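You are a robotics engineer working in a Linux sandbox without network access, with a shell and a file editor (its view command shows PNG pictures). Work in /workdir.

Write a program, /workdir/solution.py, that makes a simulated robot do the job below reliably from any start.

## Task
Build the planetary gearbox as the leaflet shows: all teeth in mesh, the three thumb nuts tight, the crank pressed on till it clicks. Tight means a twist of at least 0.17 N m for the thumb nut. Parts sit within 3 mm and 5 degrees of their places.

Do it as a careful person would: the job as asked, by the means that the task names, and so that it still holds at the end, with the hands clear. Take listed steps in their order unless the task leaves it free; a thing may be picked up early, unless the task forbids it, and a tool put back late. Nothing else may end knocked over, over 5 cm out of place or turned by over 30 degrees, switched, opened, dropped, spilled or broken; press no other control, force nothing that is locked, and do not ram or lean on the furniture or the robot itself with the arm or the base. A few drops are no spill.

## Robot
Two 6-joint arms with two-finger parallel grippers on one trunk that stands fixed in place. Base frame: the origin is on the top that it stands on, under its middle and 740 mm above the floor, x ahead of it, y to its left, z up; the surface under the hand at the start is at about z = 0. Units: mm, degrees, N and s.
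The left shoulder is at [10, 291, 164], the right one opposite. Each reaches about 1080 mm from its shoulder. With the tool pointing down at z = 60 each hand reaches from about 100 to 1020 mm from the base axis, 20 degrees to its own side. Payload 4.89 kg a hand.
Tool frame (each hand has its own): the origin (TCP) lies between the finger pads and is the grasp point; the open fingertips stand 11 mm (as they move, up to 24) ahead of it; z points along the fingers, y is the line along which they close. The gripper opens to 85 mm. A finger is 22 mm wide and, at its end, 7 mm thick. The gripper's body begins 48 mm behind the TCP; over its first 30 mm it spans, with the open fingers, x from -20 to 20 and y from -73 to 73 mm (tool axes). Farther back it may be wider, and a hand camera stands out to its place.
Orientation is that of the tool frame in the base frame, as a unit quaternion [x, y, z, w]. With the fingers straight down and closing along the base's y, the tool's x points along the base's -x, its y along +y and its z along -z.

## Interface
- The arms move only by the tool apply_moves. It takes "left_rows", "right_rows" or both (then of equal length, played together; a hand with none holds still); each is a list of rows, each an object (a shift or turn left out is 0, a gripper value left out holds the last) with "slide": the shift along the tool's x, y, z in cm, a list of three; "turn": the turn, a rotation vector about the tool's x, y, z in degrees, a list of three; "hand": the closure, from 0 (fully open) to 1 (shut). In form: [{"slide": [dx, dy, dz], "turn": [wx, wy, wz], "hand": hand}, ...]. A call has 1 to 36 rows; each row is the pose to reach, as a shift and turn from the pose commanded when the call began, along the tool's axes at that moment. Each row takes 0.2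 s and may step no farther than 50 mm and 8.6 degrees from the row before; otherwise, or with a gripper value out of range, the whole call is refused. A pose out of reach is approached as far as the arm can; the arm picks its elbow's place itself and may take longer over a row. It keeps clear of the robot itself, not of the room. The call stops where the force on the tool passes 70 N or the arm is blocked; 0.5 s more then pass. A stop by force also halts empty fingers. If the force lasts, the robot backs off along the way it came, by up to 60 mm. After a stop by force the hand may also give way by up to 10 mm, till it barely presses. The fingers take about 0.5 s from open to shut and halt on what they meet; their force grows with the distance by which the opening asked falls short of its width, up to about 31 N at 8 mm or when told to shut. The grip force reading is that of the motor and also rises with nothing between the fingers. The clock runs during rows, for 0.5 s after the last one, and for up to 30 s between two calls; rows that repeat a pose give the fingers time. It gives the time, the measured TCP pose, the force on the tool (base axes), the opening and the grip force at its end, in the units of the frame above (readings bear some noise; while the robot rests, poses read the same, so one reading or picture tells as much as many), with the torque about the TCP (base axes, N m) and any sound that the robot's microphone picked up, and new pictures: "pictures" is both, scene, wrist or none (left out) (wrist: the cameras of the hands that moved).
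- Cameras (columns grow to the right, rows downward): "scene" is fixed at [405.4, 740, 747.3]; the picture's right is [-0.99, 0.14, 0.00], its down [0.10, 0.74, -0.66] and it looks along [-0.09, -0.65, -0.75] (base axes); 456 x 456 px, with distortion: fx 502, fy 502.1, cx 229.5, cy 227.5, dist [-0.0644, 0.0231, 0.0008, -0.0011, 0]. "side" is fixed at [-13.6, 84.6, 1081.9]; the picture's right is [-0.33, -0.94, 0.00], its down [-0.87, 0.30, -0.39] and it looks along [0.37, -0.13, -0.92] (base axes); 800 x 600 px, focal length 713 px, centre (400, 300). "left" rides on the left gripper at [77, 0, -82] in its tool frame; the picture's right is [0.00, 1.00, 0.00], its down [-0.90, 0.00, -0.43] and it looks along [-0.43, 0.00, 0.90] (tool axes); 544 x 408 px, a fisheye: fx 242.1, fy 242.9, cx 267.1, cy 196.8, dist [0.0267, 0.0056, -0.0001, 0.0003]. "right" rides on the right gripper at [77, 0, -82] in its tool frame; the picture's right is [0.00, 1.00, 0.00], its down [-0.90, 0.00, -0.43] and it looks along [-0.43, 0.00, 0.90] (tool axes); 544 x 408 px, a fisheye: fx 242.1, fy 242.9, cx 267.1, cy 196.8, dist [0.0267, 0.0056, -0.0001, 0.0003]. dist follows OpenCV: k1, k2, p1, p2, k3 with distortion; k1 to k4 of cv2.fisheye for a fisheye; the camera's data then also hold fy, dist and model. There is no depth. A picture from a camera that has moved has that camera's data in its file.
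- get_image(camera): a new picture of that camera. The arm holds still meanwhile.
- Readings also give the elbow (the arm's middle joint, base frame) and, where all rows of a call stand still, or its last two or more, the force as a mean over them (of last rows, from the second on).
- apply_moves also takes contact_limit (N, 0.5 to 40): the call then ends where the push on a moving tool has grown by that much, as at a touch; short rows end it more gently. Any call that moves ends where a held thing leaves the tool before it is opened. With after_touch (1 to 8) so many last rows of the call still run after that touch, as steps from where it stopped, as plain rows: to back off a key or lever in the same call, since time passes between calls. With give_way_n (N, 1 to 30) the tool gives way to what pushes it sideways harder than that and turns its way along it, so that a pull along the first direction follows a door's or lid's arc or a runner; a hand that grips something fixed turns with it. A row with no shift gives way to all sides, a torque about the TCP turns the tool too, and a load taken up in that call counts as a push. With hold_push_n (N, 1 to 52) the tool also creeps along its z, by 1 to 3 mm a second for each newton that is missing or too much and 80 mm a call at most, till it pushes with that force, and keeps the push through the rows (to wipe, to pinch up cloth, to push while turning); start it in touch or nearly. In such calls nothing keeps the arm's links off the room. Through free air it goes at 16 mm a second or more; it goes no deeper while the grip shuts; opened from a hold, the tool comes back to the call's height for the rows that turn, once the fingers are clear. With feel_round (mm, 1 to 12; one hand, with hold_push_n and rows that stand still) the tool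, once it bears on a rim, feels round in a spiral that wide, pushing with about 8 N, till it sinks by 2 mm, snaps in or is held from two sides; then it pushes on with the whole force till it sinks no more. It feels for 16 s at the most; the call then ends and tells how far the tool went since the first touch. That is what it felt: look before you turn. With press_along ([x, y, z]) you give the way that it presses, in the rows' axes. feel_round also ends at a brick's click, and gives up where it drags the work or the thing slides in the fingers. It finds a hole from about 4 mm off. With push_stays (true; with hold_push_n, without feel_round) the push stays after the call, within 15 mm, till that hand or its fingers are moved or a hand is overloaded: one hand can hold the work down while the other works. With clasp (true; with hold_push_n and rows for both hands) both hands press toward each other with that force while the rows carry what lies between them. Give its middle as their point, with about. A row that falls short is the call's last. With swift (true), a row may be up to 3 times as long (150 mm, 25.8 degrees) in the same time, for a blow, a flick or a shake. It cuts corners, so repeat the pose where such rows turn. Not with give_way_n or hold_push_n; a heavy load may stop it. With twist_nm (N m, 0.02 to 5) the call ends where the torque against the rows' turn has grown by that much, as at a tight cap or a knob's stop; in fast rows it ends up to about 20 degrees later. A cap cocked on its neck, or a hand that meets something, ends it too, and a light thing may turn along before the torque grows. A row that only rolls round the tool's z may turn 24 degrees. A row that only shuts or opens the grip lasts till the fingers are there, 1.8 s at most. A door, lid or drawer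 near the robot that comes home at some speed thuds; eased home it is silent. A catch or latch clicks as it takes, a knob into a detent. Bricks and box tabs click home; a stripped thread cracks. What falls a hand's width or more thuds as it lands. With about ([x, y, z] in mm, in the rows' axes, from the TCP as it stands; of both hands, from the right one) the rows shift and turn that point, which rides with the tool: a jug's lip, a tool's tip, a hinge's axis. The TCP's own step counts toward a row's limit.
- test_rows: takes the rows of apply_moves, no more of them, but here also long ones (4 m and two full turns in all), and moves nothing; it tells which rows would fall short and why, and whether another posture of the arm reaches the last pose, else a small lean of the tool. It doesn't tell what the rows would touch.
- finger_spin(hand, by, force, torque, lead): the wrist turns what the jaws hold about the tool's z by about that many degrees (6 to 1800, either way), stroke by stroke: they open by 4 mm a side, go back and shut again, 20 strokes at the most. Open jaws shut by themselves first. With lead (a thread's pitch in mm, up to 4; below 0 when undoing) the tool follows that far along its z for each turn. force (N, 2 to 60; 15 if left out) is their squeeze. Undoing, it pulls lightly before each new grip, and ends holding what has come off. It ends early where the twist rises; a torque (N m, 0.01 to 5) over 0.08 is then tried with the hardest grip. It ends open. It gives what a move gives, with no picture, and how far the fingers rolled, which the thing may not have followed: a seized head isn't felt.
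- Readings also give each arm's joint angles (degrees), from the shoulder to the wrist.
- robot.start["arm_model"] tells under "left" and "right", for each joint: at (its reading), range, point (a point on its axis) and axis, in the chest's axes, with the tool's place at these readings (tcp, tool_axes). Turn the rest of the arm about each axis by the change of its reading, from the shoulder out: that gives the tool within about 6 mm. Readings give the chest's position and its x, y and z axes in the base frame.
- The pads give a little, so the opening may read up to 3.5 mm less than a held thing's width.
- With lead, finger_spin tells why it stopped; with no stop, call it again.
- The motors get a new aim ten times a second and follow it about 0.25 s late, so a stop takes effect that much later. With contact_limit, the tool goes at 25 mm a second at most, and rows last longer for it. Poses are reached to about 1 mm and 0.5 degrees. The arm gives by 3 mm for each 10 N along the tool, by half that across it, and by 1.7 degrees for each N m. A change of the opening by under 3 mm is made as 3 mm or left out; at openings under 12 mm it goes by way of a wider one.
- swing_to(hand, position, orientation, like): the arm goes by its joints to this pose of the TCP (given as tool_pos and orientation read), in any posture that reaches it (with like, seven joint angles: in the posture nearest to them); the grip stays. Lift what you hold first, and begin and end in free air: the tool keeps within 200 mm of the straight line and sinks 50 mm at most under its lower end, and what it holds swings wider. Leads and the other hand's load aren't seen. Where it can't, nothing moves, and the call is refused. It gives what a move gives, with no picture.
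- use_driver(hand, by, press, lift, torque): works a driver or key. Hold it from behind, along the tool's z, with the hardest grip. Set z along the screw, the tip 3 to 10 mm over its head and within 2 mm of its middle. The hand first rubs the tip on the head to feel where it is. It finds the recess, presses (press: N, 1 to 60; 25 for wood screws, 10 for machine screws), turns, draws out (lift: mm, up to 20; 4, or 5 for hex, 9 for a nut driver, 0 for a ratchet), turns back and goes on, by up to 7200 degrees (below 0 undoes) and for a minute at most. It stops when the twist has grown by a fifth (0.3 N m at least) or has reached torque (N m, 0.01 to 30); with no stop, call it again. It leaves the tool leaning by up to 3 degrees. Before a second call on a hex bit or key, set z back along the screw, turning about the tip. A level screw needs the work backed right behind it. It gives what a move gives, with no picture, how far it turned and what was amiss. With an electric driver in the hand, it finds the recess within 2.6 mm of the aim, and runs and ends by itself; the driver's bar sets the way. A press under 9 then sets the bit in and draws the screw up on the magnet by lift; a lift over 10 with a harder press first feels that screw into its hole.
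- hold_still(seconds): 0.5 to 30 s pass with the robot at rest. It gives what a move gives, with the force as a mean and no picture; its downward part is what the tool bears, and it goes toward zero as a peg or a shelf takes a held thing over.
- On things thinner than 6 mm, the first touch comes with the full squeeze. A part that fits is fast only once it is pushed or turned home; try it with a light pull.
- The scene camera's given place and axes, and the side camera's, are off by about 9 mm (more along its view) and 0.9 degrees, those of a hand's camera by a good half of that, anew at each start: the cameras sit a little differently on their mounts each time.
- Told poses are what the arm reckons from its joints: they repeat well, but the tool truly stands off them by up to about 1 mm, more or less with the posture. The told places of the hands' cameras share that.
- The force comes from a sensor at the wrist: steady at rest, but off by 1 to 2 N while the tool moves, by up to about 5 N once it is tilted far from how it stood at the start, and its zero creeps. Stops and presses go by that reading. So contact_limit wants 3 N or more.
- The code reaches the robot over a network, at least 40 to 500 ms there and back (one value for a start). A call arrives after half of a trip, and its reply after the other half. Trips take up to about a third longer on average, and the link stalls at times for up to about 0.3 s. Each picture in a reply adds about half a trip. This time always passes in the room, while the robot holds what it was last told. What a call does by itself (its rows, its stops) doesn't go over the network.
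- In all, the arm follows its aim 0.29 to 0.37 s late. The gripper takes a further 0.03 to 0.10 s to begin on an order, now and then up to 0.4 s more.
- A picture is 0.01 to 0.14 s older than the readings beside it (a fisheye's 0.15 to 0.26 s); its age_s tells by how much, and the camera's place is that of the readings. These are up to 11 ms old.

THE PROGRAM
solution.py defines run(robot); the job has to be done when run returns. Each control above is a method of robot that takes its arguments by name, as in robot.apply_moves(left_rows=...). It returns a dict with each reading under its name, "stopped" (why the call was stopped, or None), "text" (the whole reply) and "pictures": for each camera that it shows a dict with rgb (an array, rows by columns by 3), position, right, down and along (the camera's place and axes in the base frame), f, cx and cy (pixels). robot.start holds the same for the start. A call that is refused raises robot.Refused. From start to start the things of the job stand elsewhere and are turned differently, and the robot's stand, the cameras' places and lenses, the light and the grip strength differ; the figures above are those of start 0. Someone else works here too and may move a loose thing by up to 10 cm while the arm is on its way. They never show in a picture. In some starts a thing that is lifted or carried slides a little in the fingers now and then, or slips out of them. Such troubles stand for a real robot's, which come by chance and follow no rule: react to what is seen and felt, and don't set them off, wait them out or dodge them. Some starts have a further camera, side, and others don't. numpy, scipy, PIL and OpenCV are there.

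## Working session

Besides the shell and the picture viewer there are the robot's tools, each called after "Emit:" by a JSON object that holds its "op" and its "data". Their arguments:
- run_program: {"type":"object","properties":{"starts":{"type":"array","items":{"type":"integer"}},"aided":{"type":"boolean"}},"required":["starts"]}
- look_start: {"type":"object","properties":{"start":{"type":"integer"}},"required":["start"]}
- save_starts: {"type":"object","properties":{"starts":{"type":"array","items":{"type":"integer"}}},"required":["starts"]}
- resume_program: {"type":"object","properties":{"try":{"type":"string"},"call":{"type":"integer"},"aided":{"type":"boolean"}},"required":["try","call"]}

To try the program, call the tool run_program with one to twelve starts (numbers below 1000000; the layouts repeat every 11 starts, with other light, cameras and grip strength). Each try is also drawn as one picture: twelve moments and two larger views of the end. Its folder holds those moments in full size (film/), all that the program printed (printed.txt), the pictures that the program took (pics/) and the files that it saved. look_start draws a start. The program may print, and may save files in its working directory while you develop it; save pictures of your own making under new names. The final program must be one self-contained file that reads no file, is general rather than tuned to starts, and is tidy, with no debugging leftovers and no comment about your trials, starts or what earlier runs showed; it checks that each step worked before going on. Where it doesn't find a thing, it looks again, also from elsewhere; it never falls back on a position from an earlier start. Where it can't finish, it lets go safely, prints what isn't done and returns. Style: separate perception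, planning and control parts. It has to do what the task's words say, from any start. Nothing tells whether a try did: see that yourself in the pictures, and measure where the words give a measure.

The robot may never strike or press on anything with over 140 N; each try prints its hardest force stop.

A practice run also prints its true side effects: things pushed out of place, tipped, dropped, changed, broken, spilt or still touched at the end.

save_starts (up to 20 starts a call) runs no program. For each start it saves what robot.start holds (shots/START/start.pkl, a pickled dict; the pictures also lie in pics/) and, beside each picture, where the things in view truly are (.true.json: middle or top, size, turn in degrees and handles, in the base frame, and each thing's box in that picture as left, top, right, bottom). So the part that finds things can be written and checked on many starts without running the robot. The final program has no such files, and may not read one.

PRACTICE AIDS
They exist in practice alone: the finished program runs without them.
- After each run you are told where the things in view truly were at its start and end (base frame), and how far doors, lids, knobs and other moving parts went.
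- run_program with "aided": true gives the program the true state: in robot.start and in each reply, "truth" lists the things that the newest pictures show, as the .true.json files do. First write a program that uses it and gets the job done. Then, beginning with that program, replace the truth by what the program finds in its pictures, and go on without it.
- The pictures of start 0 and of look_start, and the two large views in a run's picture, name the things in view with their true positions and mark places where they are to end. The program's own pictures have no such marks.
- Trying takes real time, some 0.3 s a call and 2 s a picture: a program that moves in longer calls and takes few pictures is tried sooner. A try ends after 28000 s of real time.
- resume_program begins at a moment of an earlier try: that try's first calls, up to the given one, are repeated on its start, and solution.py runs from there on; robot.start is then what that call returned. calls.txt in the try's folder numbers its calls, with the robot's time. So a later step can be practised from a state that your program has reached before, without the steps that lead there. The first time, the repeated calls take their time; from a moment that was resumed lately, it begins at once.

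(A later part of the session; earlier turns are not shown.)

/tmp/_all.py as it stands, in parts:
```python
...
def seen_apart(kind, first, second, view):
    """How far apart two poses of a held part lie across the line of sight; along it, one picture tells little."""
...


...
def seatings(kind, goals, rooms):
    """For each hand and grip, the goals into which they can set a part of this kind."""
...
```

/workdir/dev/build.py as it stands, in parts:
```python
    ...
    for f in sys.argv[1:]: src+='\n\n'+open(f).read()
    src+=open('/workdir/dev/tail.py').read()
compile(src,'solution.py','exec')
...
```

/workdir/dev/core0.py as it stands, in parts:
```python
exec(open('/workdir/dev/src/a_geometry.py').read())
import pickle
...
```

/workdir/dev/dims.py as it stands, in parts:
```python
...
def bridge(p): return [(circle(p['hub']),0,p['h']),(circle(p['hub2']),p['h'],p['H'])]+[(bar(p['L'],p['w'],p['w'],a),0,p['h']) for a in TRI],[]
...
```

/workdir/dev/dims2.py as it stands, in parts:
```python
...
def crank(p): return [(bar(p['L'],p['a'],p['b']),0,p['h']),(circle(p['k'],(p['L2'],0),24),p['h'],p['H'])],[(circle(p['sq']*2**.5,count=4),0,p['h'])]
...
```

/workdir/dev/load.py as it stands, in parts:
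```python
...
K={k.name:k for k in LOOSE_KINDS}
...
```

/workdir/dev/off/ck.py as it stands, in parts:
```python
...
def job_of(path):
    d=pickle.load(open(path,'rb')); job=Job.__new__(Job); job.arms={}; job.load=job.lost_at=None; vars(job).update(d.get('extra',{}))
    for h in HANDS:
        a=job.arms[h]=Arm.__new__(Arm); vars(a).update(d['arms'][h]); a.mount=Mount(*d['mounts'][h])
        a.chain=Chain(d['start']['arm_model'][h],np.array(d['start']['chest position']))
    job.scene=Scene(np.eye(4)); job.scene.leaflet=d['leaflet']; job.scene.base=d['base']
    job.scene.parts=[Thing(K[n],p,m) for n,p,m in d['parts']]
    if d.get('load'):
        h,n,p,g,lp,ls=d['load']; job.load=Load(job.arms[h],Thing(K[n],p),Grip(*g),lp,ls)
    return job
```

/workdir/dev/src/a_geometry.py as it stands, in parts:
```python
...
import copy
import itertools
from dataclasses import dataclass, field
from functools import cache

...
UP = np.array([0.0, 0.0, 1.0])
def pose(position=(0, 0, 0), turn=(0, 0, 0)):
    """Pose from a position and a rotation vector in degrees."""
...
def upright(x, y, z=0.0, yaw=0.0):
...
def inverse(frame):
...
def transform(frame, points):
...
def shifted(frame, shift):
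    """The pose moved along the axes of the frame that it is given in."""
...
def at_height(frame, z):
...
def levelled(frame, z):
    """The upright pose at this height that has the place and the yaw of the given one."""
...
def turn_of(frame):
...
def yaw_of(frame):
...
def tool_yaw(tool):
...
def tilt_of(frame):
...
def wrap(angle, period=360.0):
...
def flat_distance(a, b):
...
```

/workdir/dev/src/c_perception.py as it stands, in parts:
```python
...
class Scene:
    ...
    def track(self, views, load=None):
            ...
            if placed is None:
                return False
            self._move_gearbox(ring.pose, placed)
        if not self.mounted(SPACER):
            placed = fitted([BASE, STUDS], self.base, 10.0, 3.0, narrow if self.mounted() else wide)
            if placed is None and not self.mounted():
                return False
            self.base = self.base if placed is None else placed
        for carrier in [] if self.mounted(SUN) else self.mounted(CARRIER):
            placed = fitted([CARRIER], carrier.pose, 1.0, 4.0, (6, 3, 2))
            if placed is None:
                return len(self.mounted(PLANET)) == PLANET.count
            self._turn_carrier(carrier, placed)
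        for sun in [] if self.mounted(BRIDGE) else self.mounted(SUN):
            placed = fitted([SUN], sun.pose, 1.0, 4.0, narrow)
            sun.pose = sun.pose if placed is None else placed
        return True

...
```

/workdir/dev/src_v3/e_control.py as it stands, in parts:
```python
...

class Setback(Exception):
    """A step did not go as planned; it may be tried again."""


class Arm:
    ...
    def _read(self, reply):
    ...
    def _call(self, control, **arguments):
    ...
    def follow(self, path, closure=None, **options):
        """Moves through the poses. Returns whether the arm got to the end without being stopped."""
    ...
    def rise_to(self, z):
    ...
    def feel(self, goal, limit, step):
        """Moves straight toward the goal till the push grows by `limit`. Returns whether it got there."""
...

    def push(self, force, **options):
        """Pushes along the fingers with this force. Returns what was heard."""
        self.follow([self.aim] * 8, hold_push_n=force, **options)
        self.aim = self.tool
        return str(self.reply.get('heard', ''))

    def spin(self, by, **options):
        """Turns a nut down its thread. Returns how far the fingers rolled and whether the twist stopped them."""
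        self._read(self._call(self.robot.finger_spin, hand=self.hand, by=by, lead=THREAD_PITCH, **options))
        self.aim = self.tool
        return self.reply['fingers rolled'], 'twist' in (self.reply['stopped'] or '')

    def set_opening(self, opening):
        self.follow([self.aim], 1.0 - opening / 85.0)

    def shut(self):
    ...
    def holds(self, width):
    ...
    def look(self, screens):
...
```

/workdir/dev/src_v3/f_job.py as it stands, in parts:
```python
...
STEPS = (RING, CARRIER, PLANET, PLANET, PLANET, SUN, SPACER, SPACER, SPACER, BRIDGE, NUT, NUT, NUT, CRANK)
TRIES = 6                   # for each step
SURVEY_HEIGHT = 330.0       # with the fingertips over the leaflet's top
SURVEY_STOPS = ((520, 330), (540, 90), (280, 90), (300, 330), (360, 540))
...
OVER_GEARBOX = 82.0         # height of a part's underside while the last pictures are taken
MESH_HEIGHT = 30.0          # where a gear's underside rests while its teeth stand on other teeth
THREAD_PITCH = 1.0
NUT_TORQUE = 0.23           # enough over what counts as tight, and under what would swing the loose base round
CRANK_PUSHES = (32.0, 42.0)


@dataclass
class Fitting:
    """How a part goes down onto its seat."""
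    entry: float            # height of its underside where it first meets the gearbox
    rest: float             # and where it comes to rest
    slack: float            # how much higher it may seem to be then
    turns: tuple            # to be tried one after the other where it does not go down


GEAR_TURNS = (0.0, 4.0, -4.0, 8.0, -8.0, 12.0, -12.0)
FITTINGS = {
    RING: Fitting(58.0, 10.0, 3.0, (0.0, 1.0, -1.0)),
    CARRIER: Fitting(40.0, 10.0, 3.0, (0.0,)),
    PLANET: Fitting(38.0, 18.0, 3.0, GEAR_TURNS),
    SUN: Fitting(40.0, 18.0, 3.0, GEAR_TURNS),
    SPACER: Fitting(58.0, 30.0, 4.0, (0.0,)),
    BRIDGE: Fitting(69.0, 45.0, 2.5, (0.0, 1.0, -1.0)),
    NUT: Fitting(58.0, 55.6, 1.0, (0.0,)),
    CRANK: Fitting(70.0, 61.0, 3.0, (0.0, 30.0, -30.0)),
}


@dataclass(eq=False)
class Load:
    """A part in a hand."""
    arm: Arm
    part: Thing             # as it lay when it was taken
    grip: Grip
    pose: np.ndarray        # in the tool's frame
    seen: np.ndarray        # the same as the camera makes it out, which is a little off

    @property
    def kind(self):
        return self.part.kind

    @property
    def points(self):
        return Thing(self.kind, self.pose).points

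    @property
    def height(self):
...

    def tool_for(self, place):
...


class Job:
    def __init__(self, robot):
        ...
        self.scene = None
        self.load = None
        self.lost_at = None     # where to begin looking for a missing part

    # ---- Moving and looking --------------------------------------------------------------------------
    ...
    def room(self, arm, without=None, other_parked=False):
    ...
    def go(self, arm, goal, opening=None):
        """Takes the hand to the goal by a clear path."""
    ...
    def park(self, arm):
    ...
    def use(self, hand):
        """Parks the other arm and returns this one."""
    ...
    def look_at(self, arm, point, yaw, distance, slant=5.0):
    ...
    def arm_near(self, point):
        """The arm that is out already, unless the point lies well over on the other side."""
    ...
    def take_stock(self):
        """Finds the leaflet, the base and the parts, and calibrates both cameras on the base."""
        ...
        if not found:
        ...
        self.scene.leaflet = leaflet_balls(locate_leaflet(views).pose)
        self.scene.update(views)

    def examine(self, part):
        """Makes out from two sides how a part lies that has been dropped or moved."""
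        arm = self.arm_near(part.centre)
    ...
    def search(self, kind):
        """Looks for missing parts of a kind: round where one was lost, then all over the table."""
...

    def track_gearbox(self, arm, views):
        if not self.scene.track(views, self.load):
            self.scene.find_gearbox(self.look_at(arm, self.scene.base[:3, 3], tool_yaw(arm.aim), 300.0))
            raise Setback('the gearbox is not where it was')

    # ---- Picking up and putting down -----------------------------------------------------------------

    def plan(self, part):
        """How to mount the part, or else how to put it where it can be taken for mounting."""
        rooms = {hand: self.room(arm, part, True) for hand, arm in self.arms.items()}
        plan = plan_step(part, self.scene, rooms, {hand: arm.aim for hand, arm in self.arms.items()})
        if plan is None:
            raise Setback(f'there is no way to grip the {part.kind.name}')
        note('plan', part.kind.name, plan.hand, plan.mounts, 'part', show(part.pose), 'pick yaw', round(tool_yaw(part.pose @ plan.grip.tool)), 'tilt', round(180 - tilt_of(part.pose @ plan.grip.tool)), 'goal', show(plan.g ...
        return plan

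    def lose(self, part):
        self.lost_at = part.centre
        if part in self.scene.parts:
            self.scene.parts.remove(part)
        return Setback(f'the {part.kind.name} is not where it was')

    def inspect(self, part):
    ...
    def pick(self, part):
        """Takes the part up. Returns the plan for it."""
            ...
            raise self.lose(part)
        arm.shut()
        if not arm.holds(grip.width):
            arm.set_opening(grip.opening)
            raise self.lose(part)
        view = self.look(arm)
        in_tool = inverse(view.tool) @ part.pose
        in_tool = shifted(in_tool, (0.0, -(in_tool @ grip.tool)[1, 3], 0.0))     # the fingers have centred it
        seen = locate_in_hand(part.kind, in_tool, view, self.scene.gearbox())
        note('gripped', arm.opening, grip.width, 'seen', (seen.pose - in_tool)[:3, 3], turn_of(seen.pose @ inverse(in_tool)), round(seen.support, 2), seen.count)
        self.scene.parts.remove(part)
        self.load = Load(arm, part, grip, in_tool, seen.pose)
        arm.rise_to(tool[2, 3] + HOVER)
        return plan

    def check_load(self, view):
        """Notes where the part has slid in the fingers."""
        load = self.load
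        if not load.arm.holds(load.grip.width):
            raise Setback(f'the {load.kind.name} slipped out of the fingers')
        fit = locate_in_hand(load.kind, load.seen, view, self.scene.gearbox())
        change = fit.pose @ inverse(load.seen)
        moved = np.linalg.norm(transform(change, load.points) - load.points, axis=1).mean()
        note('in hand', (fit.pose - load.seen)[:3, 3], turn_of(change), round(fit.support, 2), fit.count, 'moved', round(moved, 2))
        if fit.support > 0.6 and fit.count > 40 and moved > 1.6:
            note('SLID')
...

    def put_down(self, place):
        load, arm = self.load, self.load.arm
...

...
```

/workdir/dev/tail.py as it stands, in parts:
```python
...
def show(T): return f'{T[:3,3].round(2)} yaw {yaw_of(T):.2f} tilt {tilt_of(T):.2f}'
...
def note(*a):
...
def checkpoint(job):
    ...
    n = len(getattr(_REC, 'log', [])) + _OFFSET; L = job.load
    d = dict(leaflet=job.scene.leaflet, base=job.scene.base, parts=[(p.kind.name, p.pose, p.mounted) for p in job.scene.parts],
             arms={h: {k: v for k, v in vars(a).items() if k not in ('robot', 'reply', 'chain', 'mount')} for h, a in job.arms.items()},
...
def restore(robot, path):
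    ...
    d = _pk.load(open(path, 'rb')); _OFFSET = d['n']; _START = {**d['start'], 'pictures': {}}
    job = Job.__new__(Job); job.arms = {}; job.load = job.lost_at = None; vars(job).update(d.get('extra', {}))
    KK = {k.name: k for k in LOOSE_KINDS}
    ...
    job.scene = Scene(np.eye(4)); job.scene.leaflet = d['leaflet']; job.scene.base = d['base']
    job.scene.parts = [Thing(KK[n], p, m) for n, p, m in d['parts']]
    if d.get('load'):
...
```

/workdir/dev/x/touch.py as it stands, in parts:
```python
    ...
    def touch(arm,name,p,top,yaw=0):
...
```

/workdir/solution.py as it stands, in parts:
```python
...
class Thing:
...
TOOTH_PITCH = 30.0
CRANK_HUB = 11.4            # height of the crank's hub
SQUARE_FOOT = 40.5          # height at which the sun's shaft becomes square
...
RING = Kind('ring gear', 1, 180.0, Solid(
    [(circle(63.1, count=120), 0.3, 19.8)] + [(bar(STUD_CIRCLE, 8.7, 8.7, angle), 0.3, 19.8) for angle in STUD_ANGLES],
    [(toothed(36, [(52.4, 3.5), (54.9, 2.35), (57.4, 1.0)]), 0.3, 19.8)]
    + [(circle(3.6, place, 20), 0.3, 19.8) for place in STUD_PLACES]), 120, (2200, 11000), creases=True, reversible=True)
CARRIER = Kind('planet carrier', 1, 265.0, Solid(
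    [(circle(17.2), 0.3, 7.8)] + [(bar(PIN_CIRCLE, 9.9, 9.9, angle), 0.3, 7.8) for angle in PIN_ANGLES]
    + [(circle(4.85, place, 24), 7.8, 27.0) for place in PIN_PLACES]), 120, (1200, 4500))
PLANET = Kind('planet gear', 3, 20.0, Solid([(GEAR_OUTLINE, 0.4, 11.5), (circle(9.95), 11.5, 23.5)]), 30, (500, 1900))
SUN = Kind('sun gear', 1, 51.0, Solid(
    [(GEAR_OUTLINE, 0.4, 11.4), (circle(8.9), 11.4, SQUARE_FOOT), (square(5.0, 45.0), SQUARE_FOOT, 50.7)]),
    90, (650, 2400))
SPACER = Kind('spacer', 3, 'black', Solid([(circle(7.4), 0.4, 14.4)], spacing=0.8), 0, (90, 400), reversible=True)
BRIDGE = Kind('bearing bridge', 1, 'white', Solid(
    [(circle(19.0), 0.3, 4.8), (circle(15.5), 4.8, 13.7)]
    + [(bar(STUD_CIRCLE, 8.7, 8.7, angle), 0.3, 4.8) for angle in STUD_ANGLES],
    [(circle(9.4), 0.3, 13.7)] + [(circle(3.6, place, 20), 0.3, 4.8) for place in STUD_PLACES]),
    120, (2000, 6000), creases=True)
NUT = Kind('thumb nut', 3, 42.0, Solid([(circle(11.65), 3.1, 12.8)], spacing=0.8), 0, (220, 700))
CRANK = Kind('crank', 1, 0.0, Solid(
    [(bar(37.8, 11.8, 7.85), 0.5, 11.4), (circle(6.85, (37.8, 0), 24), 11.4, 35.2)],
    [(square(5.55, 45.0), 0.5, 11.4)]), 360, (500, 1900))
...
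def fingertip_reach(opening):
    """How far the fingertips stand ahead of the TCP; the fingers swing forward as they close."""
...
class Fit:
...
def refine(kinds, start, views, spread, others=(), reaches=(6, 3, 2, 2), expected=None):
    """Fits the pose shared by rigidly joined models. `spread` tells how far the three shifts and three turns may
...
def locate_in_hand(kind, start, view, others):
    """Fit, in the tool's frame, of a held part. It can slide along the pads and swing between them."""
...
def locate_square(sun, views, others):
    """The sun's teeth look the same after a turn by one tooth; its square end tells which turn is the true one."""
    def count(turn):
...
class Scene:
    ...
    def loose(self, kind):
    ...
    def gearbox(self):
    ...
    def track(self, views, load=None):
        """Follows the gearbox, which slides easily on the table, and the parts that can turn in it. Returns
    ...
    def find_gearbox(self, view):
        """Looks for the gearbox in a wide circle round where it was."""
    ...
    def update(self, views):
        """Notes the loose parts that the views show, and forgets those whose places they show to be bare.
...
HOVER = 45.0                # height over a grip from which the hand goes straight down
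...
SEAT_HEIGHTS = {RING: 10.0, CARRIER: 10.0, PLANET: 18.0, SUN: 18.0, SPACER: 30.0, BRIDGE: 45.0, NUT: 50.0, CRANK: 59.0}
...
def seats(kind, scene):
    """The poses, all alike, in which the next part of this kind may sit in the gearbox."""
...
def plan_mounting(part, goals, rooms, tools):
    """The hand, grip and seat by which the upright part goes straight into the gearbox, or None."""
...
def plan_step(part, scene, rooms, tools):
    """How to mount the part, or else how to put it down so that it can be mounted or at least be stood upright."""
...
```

```bash
cd /workdir; python - <<'E'
def sub(s,a,b):
    assert s.count(a)==1,(s.count(a),a); return s.replace(a,b)
def cut(s,a,b,new):
    i=s.index(a); j=s.index(b,i) if b else len(s); return s[:i]+new+s[j:]

s=open('dev/src/a_geometry.py').read()
s=sub(s,'import itertools\n','import itertools\nfrom collections import Counter\n')
open('dev/src/a_geometry.py','w').write(s)

s=open('dev/src/e_control.py').read()
s=cut(s,'    def push(','    def set_opening','''    def push(self, force):
        """Pushes along the fingers with this force. Returns whether that made something click."""
        self.follow([self.aim] * 8, hold_push_n=force)
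        self.aim = self.tool
        return any(sound in str(self.reply.get('heard')) for sound in ('snap', 'click'))

    def feel_round(self):
        """Pushes lightly while feeling for a hole. Returns whether the held part sank or is held by one."""
        self.follow([self.aim] * 8, hold_push_n=9.0, feel_round=2.5)
        self.aim = self.tool
        return 'sank' in (self.reply['stopped'] or '')

    def spin(self, by):
        """Turns a nut down its thread. Returns how far the fingers rolled and whether it has the twist asked for."""
        self._read(self._call(self.robot.finger_spin, hand=self.hand, by=by, torque=NUT_TORQUE, lead=THREAD_PITCH))
        self.aim = self.tool
        return self.reply['fingers rolled'], 'torque asked for' in (self.reply['stopped'] or '')

''')
s=sub(s,'''class Setback(Exception):''','''THREAD_PITCH = 1.0
NUT_TORQUE = 0.23           # enough over what counts as tight, and under what would swing the loose base round


class Setback(Exception):''')
open('dev/src/e_control.py','w').write(s)

s=open('dev/src/f_job.py').read()
s=cut(s,'TRIES = 6','SURVEY_HEIGHT','TRIES = 9                   # for each step\n')
s=cut(s,'THREAD_PITCH','@dataclass(eq=False)\nclass Load','''CRANK_PUSHES = (32.0, 42.0)


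@dataclass
class Fitting:
    """How a part goes down onto its seat."""
    entry: float            # height of its underside where it first meets the gearbox
    rest: float             # and where it comes to rest
    slack: float = 2.0      # how much higher it may seem to be then
    turns: tuple = (0.0,)   # to be tried one after the other where it does not go down


GEAR_TURNS = (0.0, 5.0, -5.0, 10.0, -10.0, 15.0)
FITTINGS = {
    RING: Fitting(58.0, 10.0),
    CARRIER: Fitting(40.0, 10.0),
    PLANET: Fitting(38.0, 18.0, turns=GEAR_TURNS),
    SUN: Fitting(42.0, 18.0, turns=GEAR_TURNS),
    SPACER: Fitting(58.0, 30.0),
    BRIDGE: Fitting(69.0, 45.0),
    NUT: Fitting(58.0, 55.6, slack=1.0),
    CRANK: Fitting(70.0, 61.0, turns=(0.0, TOOTH_PITCH, -TOOTH_PITCH)),
}


''')
s=sub(s,'''    part: Thing             # as it lay when it was taken
''','''    part: Thing             # as it would be put down on the table
''')
s=sub(s,'''        self.load = None
        self.lost_at = None     # where to begin looking for a missing part
''','''        self.calibrated = False
        self.load = None
        self.lost_at = None         # where to begin looking for a missing part
        self.setbacks = Counter()   # for each step
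''')
s=sub(s,'''        self.scene.update(views)

    def examine''','''        self.scene.update(views)
        self.calibrated = True

    def examine''')
s=cut(s,'    def track_gearbox(','    def lose(','''    def track_gearbox(self, arm, views):
        """Returns whether the views show the gearbox where it was; if they do not, looks for it from higher up."""
        if self.scene.track(views, self.load):
            return True
        self.scene.find_gearbox(self.look_at(arm, self.scene.base[:3, 3], tool_yaw(arm.aim), 280.0))
        return False

    # ---- Picking up and putting down -----------------------------------------------------------------

    def surroundings(self, part):
        """For each hand, what it has to keep clear of when it handles the part, and where it is now."""
        return ({hand: self.room(arm, part, True) for hand, arm in self.arms.items()},
                {hand: arm.aim for hand, arm in self.arms.items()})

    def plan(self, part):
        plan = plan_step(part, self.scene, *self.surroundings(part))
        if plan is None:
            raise Setback(f'there is no way to bring the {part.kind.name} to its seat')
        note('plan', part.kind.name, plan.hand, plan.mounts, 'part', show(part.pose), 'pick yaw', round(tool_yaw(part.pose @ plan.grip.tool)), 'tilt', round(180 - tilt_of(part.pose @ plan.grip.tool)), 'goal', show(plan.goal), 'tilt', round(180 - tilt_of(plan.goal @ plan.grip.tool)))
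        return plan

''')
s=cut(s,'        arm.shut()\n        if not arm.holds(grip.width)','    def put_down(','''        arm.shut()
        view = self.look(arm)
        in_tool = inverse(view.tool) @ part.pose
        in_tool = shifted(in_tool, (0.0, -(in_tool @ grip.tool)[1, 3], 0.0))     # the fingers have centred it
        seen = locate_in_hand(part.kind, in_tool, view, self.scene.gearbox())
        note('gripped', arm.opening, grip.width, 'seen', (seen.pose - in_tool)[:3, 3], turn_of(seen.pose @ inverse(in_tool)), round(seen.support, 2), seen.count, 'apart', round(seen_apart(part.kind, in_tool, seen.pose, view), 2))
        if not arm.holds(grip.width) or (plan.mounts and seen_apart(part.kind, in_tool, seen.pose, view) > 1.0 + self.tolerance):
            arm.set_opening(grip.opening)
            raise Setback(f'the {part.kind.name} does not sit in the fingers as it should')
        self.scene.parts.remove(part)
        self.load = Load(arm, part if plan.mounts else Thing(part.kind, plan.goal), grip, in_tool, seen.pose)
        arm.rise_to(tool[2, 3] + HOVER)
        return plan

    def check_load(self, view):
        """Makes sure that the part still sits in the fingers as it did."""
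        load = self.load
        fit = locate_in_hand(load.kind, load.seen, view, self.scene.gearbox())
        apart = seen_apart(load.kind, load.seen, fit.pose, view)
        note('in hand', (fit.pose - load.seen)[:3, 3], turn_of(fit.pose @ inverse(load.seen)), round(fit.support, 2), fit.count, 'apart', round(apart, 2))
        if not load.arm.holds(load.grip.width) or (fit.support > 0.55 and apart > self.tolerance):
            raise Setback(f'the {load.kind.name} has slid in the fingers')

''')
s=cut(s,'    def put_down(',None,'''    def put_down(self):
        """Sets the held part on the table by touch."""
        load, arm = self.load, self.load.arm
        tool = load.tool_for(load.part.pose)
        self.go(arm, shifted(tool, HOVER * UP))
        if arm.feel(shifted(tool, 6.0 * UP), 5.0, 4.0):
            arm.feel(shifted(tool, -6.0 * UP), 3.0, 0.8)
        self.release(load.grip.opening, load.part)

    def release(self, opening, part):
        arm = self.load.arm
        arm.set_opening(opening)
        self.scene.parts.append(part)
        self.load = None
        arm.rise_to(max(arm.aim[2, 3] + HOVER, 110.0))

    def fetch(self, kind):
        """Takes up a part of this kind in a grip that is fit for mounting it. Returns the plan."""
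        for _ in range(5):
            if self.lost_at is not None or not self.scene.loose(kind):
                self.search(kind)
            if not self.scene.loose(kind):
                raise Setback(f'no {kind.name} is to be seen')
            plan = self.pick(min(self.scene.loose(kind), key=lambda part: flat_distance(part.centre, self.scene.base[:3, 3])))
            if plan.mounts:
                return plan
            self.put_down()
        raise Setback(f'the {kind.name} cannot be brought into a pose for mounting')

    # ---- Mounting ------------------------------------------------------------------------------------

    def line_up(self, plan):
        """Brings the part over its seat. Returns the seat."""
        load, arm = self.load, self.load.arm

        def seat():
            return min(seats(load.kind, self.scene), key=lambda seat: abs(wrap(yaw_of(seat) - yaw_of(plan.goal))))

        for _ in range(3):
            sight = at_height(seat(), max(20.0, plan.goal[2, 3]))[:3, 3]
            views = [self.look_at(arm, sight, tool_yaw(load.tool_for(seat())), 165.0)]
            self.check_load(views[0])
            if self.track_gearbox(arm, views):
                self.go(arm, load.tool_for(at_height(seat(), OVER_GEARBOX)))
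                views.append(self.look(arm))
                self.check_load(views[1])
                if self.track_gearbox(arm, views):
                    return seat()
        raise Setback('the gearbox cannot be made out')

    def lower(self, seat):
        """Lets the part down by touch. Returns the pose in which it sits."""
        load, arm, fitting = self.load, self.load.arm, FITTINGS[self.load.kind]

        def sinks(slack):
            arm.feel(shifted(arm.aim, (fitting.rest - 3.0 - load.height) * UP), 5.0, 1.0)
            note('stopped at', round(load.height, 2), (arm.tool @ load.pose - seat)[:2, 3])
            return load.height < fitting.rest + slack

        def on_teeth():
            return load.kind in (PLANET, SUN) and abs(load.height - MESH_HEIGHT) < 2.5

        place = at_height(seat, fitting.entry + 3.0)
        for turn in fitting.turns:
            turned = upright(*place[:3, 3], yaw_of(seat) + turn)
            arm.feel(load.tool_for(turned), 5.0, 4.0)
            if sinks(fitting.slack) or (not on_teeth() and sinks(4.5 if arm.feel_round() else fitting.slack)):
                return at_height(turned, fitting.rest if load.kind in (NUT, CRANK) else seat[2, 3])
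            if not on_teeth() and load.kind is not CRANK:
                break
            arm.rise_to(arm.tool[2, 3] + 3.0)
            place = arm.aim @ load.pose if load.kind is not CRANK else place
        raise Setback(f'the {load.kind.name} does not go down onto its seat')

    def confirm(self, arm, part):
        """Checks from above that a mounted part is in its place. Returns how the picture shows it."""
        view = self.look(arm)
        self.scene.track([view])
        others = [thing for thing in self.scene.gearbox() if thing is not part]
        fit = refine([part.kind], part.pose, [view], (1.0, 1.0, 3, 0.01, 0.01, 4), others)
        note('seated', part.kind.name, (fit.pose - part.pose)[:3, 3], round(wrap(yaw_of(fit.pose) - yaw_of(part.pose)), 1), round(fit.support, 2), fit.count)
        if fit.support < 0.3 or fit.pose[2, 3] > FITTINGS[part.kind].rest + 4.5:
            raise self.lose(part)
        return levelled(fit.pose, fit.pose[2, 3])

    def mount(self, kind):
        """Puts one more part of this kind into the gearbox."""
        if kind is CRANK:
            self.find_square()
        plan = self.fetch(kind)
        arm = self.load.arm
        part = Thing(kind, self.lower(self.line_up(plan)), mounted=True)
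        if kind is NUT:
            arm.spin(360.0)
        self.release(max(arm.opening, plan.grip.width + 7.0), part)
        self.confirm(arm, part)

    def find_square(self):
        """Finds how the square end of the sun's shaft is turned."""
        sun = self.scene.mounted(SUN)[0]
        end = transform(sun.pose, (SQUARE_FOOT + 5.0) * UP)
        arm = self.arm_near(end)
        views = [self.look_at(arm, end, yaw, 130.0, 29.0) for yaw in (-45.0, 45.0)]
        if not self.track_gearbox(arm, views):
            raise Setback('the gearbox is not where it was')
        sun.pose = locate_square(sun.pose, views, self.scene.mounted(BRIDGE))

    # ---- Making fast ---------------------------------------------------------------------------------

    def hover_over(self, part):
        """Brings an empty hand over a mounted part and sees where that is. Returns the arm and the grip."""
        rooms, tools = self.surroundings(part)
        plan = plan_mounting(part.pose, seatings(part.kind, [part.pose], rooms), rooms, tools)
        if plan is None:
            raise Setback(f'no hand can get at the {part.kind.name}')
        arm = self.use(plan.hand)
        self.go(arm, shifted(part.pose @ plan.grip.tool, HOVER * UP), plan.grip.opening)
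        if not self.track_gearbox(arm, [self.look(arm)]):
            raise Setback('the gearbox is not where it was')
        part.pose = self.confirm(arm, part)
        return arm, plan.grip

    def tighten(self, nut):
        """Runs a nut down till a further stroke does not move it and it is seen to sit on the bridge."""
        rolled, tight = 0.0, False
        for _ in range(6):
            arm, grip = self.hover_over(nut)
            if tight and rolled < 8.0 and nut.pose[2, 3] < SEAT_HEIGHTS[NUT] + 2.0:
                nut.fast = True
                return
            if not arm.feel(nut.pose @ grip.tool, 6.0, 4.0):
                raise Setback('the fingers do not get round the thumb nut')
            rolled, tight = arm.spin(30.0 if tight else 1080.0)
            arm.set_opening(grip.opening)
            arm.rise_to(arm.aim[2, 3] + HOVER)
        raise Setback('the thumb nut does not get tight')

    def press_home(self, crank):
        """Presses on the crank's hub with the shut fingers till it clicks."""
        arm, grip = self.hover_over(crank)
        arm.shut()
        top = at_height(crank.pose @ grip.tool, crank.pose[2, 3] + CRANK_HUB + fingertip_reach(0.0))
        arm.feel(shifted(top, 5.0 * UP), 5.0, 4.0)
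        arm.feel(shifted(top, -4.0 * UP), 4.0, 1.5)
        clicked = any(arm.push(force) for force in CRANK_PUSHES)
        arm.rise_to(arm.aim[2, 3] + HOVER)
        if not clicked:
            raise Setback('the crank has not clicked')
        crank.fast = True
        self.confirm(arm, crank)

    # ---- The whole job -------------------------------------------------------------------------------

    @property
    def progress(self):
        """How many parts are mounted, and how many of them are fast."""
        mounted = self.scene.mounted() if self.calibrated else []
        return len(mounted), sum(part.fast for part in mounted)

    @property
    def tolerance(self):
        """How far a held part may seem to have moved; more each time that this has been a reason to start again."""
        return 1.0 + 0.3 * self.setbacks[self.progress]

    def unfastened(self):
        return [part for part in self.scene.mounted() if part.kind in (NUT, CRANK) and not part.fast]

    def advance(self):
        """Takes the next step. Returns whether there was one left."""
        if not self.calibrated:
            self.take_stock()
        elif self.unfastened():
            part = self.unfastened()[0]
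            (self.tighten if part.kind is NUT else self.press_home)(part)
        elif self.progress[0] < len(STEPS):
            self.mount(STEPS[self.progress[0]])
        else:
            for arm in self.arms.values():
                self.park(arm)
            return False
        return True

    def recover(self):
        """Brings the hands up and empties them."""
        load = self.load
        if load is not None and not load.arm.holds(load.grip.width):
            self.lost_at, self.load = transform(load.arm.tool, load.points.mean(0)), None
            load.arm.set_opening(load.grip.width + 7.0)
        if self.load is not None:
            load.arm.rise_to(load.arm.tool[2, 3] + OVER_GEARBOX - load.height)
            self.put_down()
        for arm in self.arms.values():
            arm.rise_to(120.0)

    def build(self):
        """Takes step after step, and each again after a setback. Returns whether the gearbox is finished."""
        unsettled = False
        while self.setbacks[self.progress] < TRIES:
            try:
                if unsettled:
                    self.recover()
                unsettled = False
                note('=====', self.progress, STEPS[min(self.progress[0], 13)].name, checkpoint(self))
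                if not self.advance():
                    return True
            except Setback as setback:
                print(f'Setback: {setback}.')
                note('SETBACK', setback, checkpoint(self))
                self.setbacks[self.progress] += 1
                unsettled = True
        return False

    def give_up(self):
        """Lets go of what is held, gets the hands clear and tells what is left to do."""
        for action in (self.recover, self.let_go, *(partial(self.park, arm) for arm in self.arms.values() if self.scene)):
            with suppress(Setback):
                action()
        left = [f'mount a {kind.name}' for kind in STEPS[self.progress[0]:]]
        left += [f'make a {part.kind.name} fast' for part in self.unfastened()] if self.calibrated else []
        print('Not done:', ', '.join(left) or 'get the hands clear')

    def let_go(self):
        """Sets a held part down right where it is."""
        if self.load is not None:
            arm = self.load.arm
            arm.feel(shifted(arm.aim, -(self.load.height + 5.0) * UP), 4.0, 3.0)
            self.release(self.load.grip.opening, Thing(self.load.kind, arm.tool @ self.load.pose))


def run(robot):
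    job = Job(robot)
    if job.build():
        print('The gearbox is built.')
    else:
        job.give_up()
''')
open('dev/src/f_job.py','w').write(s)
s=open('dev/src/a_geometry.py').read()
s=sub(s,'from dataclasses','from contextlib import suppress\nfrom dataclasses')
s=sub(s,'from functools import cache','from functools import cache, partial')
open('dev/src/a_geometry.py','w').write(s)

s=open('dev/tail.py').read()
s=sub(s,'(p.kind.name, p.pose, p.mounted) for p in job.scene.parts]','(p.kind.name, p.pose, p.mounted, p.fast) for p in job.scene.parts]')
s=sub(s,"[Thing(KK[n], p, m) for n, p, m in d['parts']]","[Thing(KK[n], *r) for n, *r in d['parts']]")
s=sub(s,"job.load = job.lost_at = None; vars","job.load = job.lost_at = None; job.calibrated = True; job.setbacks = Counter(); vars")
open('dev/tail.py','w').write(s)
s=open('dev/off/ck.py').read()
s=sub(s,"[Thing(K[n],p,m) for n,p,m in d['parts']]","[Thing(K[n],*r) for n,*r in d['parts']]")
s=sub(s,"job.load=job.lost_at=None; vars","job.load=job.lost_at=None; job.calibrated=True; job.setbacks=Counter(); vars")
open('dev/off/ck.py','w').write(s)
E
python dev/build.py; python -m pyflakes solution.py 2>&1 | head; sed -n '/def pick/,/arm.shut/p' dev/src/f_job.py
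```

```text
2082 lines
python3.13: No module named pyflakes
    def pick(self, part):
        """Takes the part up. Returns the plan for it."""
        plan, view = self.inspect(part)
        arm, grip = self.use(plan.hand), plan.grip
        self.go(arm, shifted(part.pose @ grip.tool, HOVER * UP), grip.opening)
        close = self.look(arm)
        fit = refine([part.kind], part.pose, [view, close], (3, 3, 0.8, 0.01, 0.01, 3), self.scene.gearbox())
        still = refine([part.kind], fit.pose, [close], (0.5, 0.5, 0.3, 0.01, 0.01, 0.5), self.scene.gearbox(), (2,))
        note('both fit', show(fit.pose), round(fit.support, 2), fit.count, 'close', round(still.support, 2), still.count)
        if min(fit.support, still.support) < 0.4:
            raise self.lose(part)
        part.pose = at_height(fit.pose, 0.0) if tilt_of(fit.pose) < 10.0 else fit.pose
        tool = part.pose @ grip.tool
        arm.feel(tool, 6.0, 4.0)
        if arm.tool[2, 3] > tool[2, 3] + 2.0:
            raise self.lose(part)
        arm.shut()
```

```bash
cd /workdir; python - <<'E'
def sub(s,a,b):
    assert s.count(a)==1,(s.count(a),a); return s.replace(a,b)
def cut(s,a,b,new):
    i=s.index(a); j=s.index(b,i) if b else len(s); return s[:i]+new+s[j:]
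s=open('dev/src/f_job.py').read()
s=sub(s,'''        view = self.look(arm)
        self.scene.track([view])
''','''        view = self.look(arm)
        if not self.track_gearbox(arm, [view]):
            raise Setback('the gearbox is not where it was')
''')
s=sub(s,'return levelled(fit.pose, fit.pose[2, 3])','return levelled(fit.pose, max(fit.pose[2, 3], SEAT_HEIGHTS[part.kind]))')
s=sub(s,'''        if not self.track_gearbox(arm, [self.look(arm)]):
            raise Setback('the gearbox is not where it was')
        part.pose''','''        part.pose''')
open('dev/src/f_job.py','w').write(s)
s=open('dev/src/c_perception.py').read()
s=sub(s,'''        for carrier in [] if self.mounted(SUN) else self.mounted(CARRIER):
''','''        for carrier in self.mounted(CARRIER) if load and load.kind in (PLANET, SUN) else []:
''')
s=sub(s,'return len(self.mounted(PLANET)) == PLANET.count','return load.kind is SUN')
open('dev/src/c_perception.py','w').write(s)
E
python dev/build.py; cat > dev/off/names.py <<'E'
"""poor man's pyflakes: undefined globals / unused top-level names and methods"""
import ast,sys,builtins,re
src=open(sys.argv[1]).read(); t=ast.parse(src)
defined=set(dir(builtins))
for n in ast.walk(t):
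    if isinstance(n,(ast.FunctionDef,ast.ClassDef)): defined.add(n.name)
    elif isinstance(n,ast.Name) and isinstance(n.ctx,ast.Store): defined.add(n.id)
    elif isinstance(n,ast.arg): defined.add(n.arg)
    elif isinstance(n,ast.alias): defined.add((n.asname or n.name).split('.')[0])
    elif isinstance(n,ast.ExceptHandler) and n.name: defined.add(n.name)
print('undefined',{n.id for n in ast.walk(t) if isinstance(n,ast.Name) and n.id not in defined})
used={n.id for n in ast.walk(t) if isinstance(n,ast.Name) and isinstance(n.ctx,ast.Load)}|{n.attr for n in ast.walk(t) if isinstance(n,ast.Attribute) and isinstance(n.ctx,ast.Load)}
print('unused',sorted(n for n in defined-used-set(dir(builtins)) if not n.startswith('_') or not n.endswith('_')))
attrs={n.attr for n in ast.walk(t) if isinstance(n,ast.Attribute) and isinstance(n.value,(ast.Name,ast.Attribute)) and ast.unparse(n.value).split('.')[-1] in('self','arm','scene','load','part','plan','grip','view','room','fitting','job')}
stored={n.attr for n in ast.walk(t) if isinstance(n,ast.Attribute) and isinstance(n.ctx,ast.Store)}
print('unknown attrs',attrs-defined-stored)
E
python dev/off/names.py solution.py
```

```text
2081 lines
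undefined set()
unused ['restore']
unknown attrs set()
```

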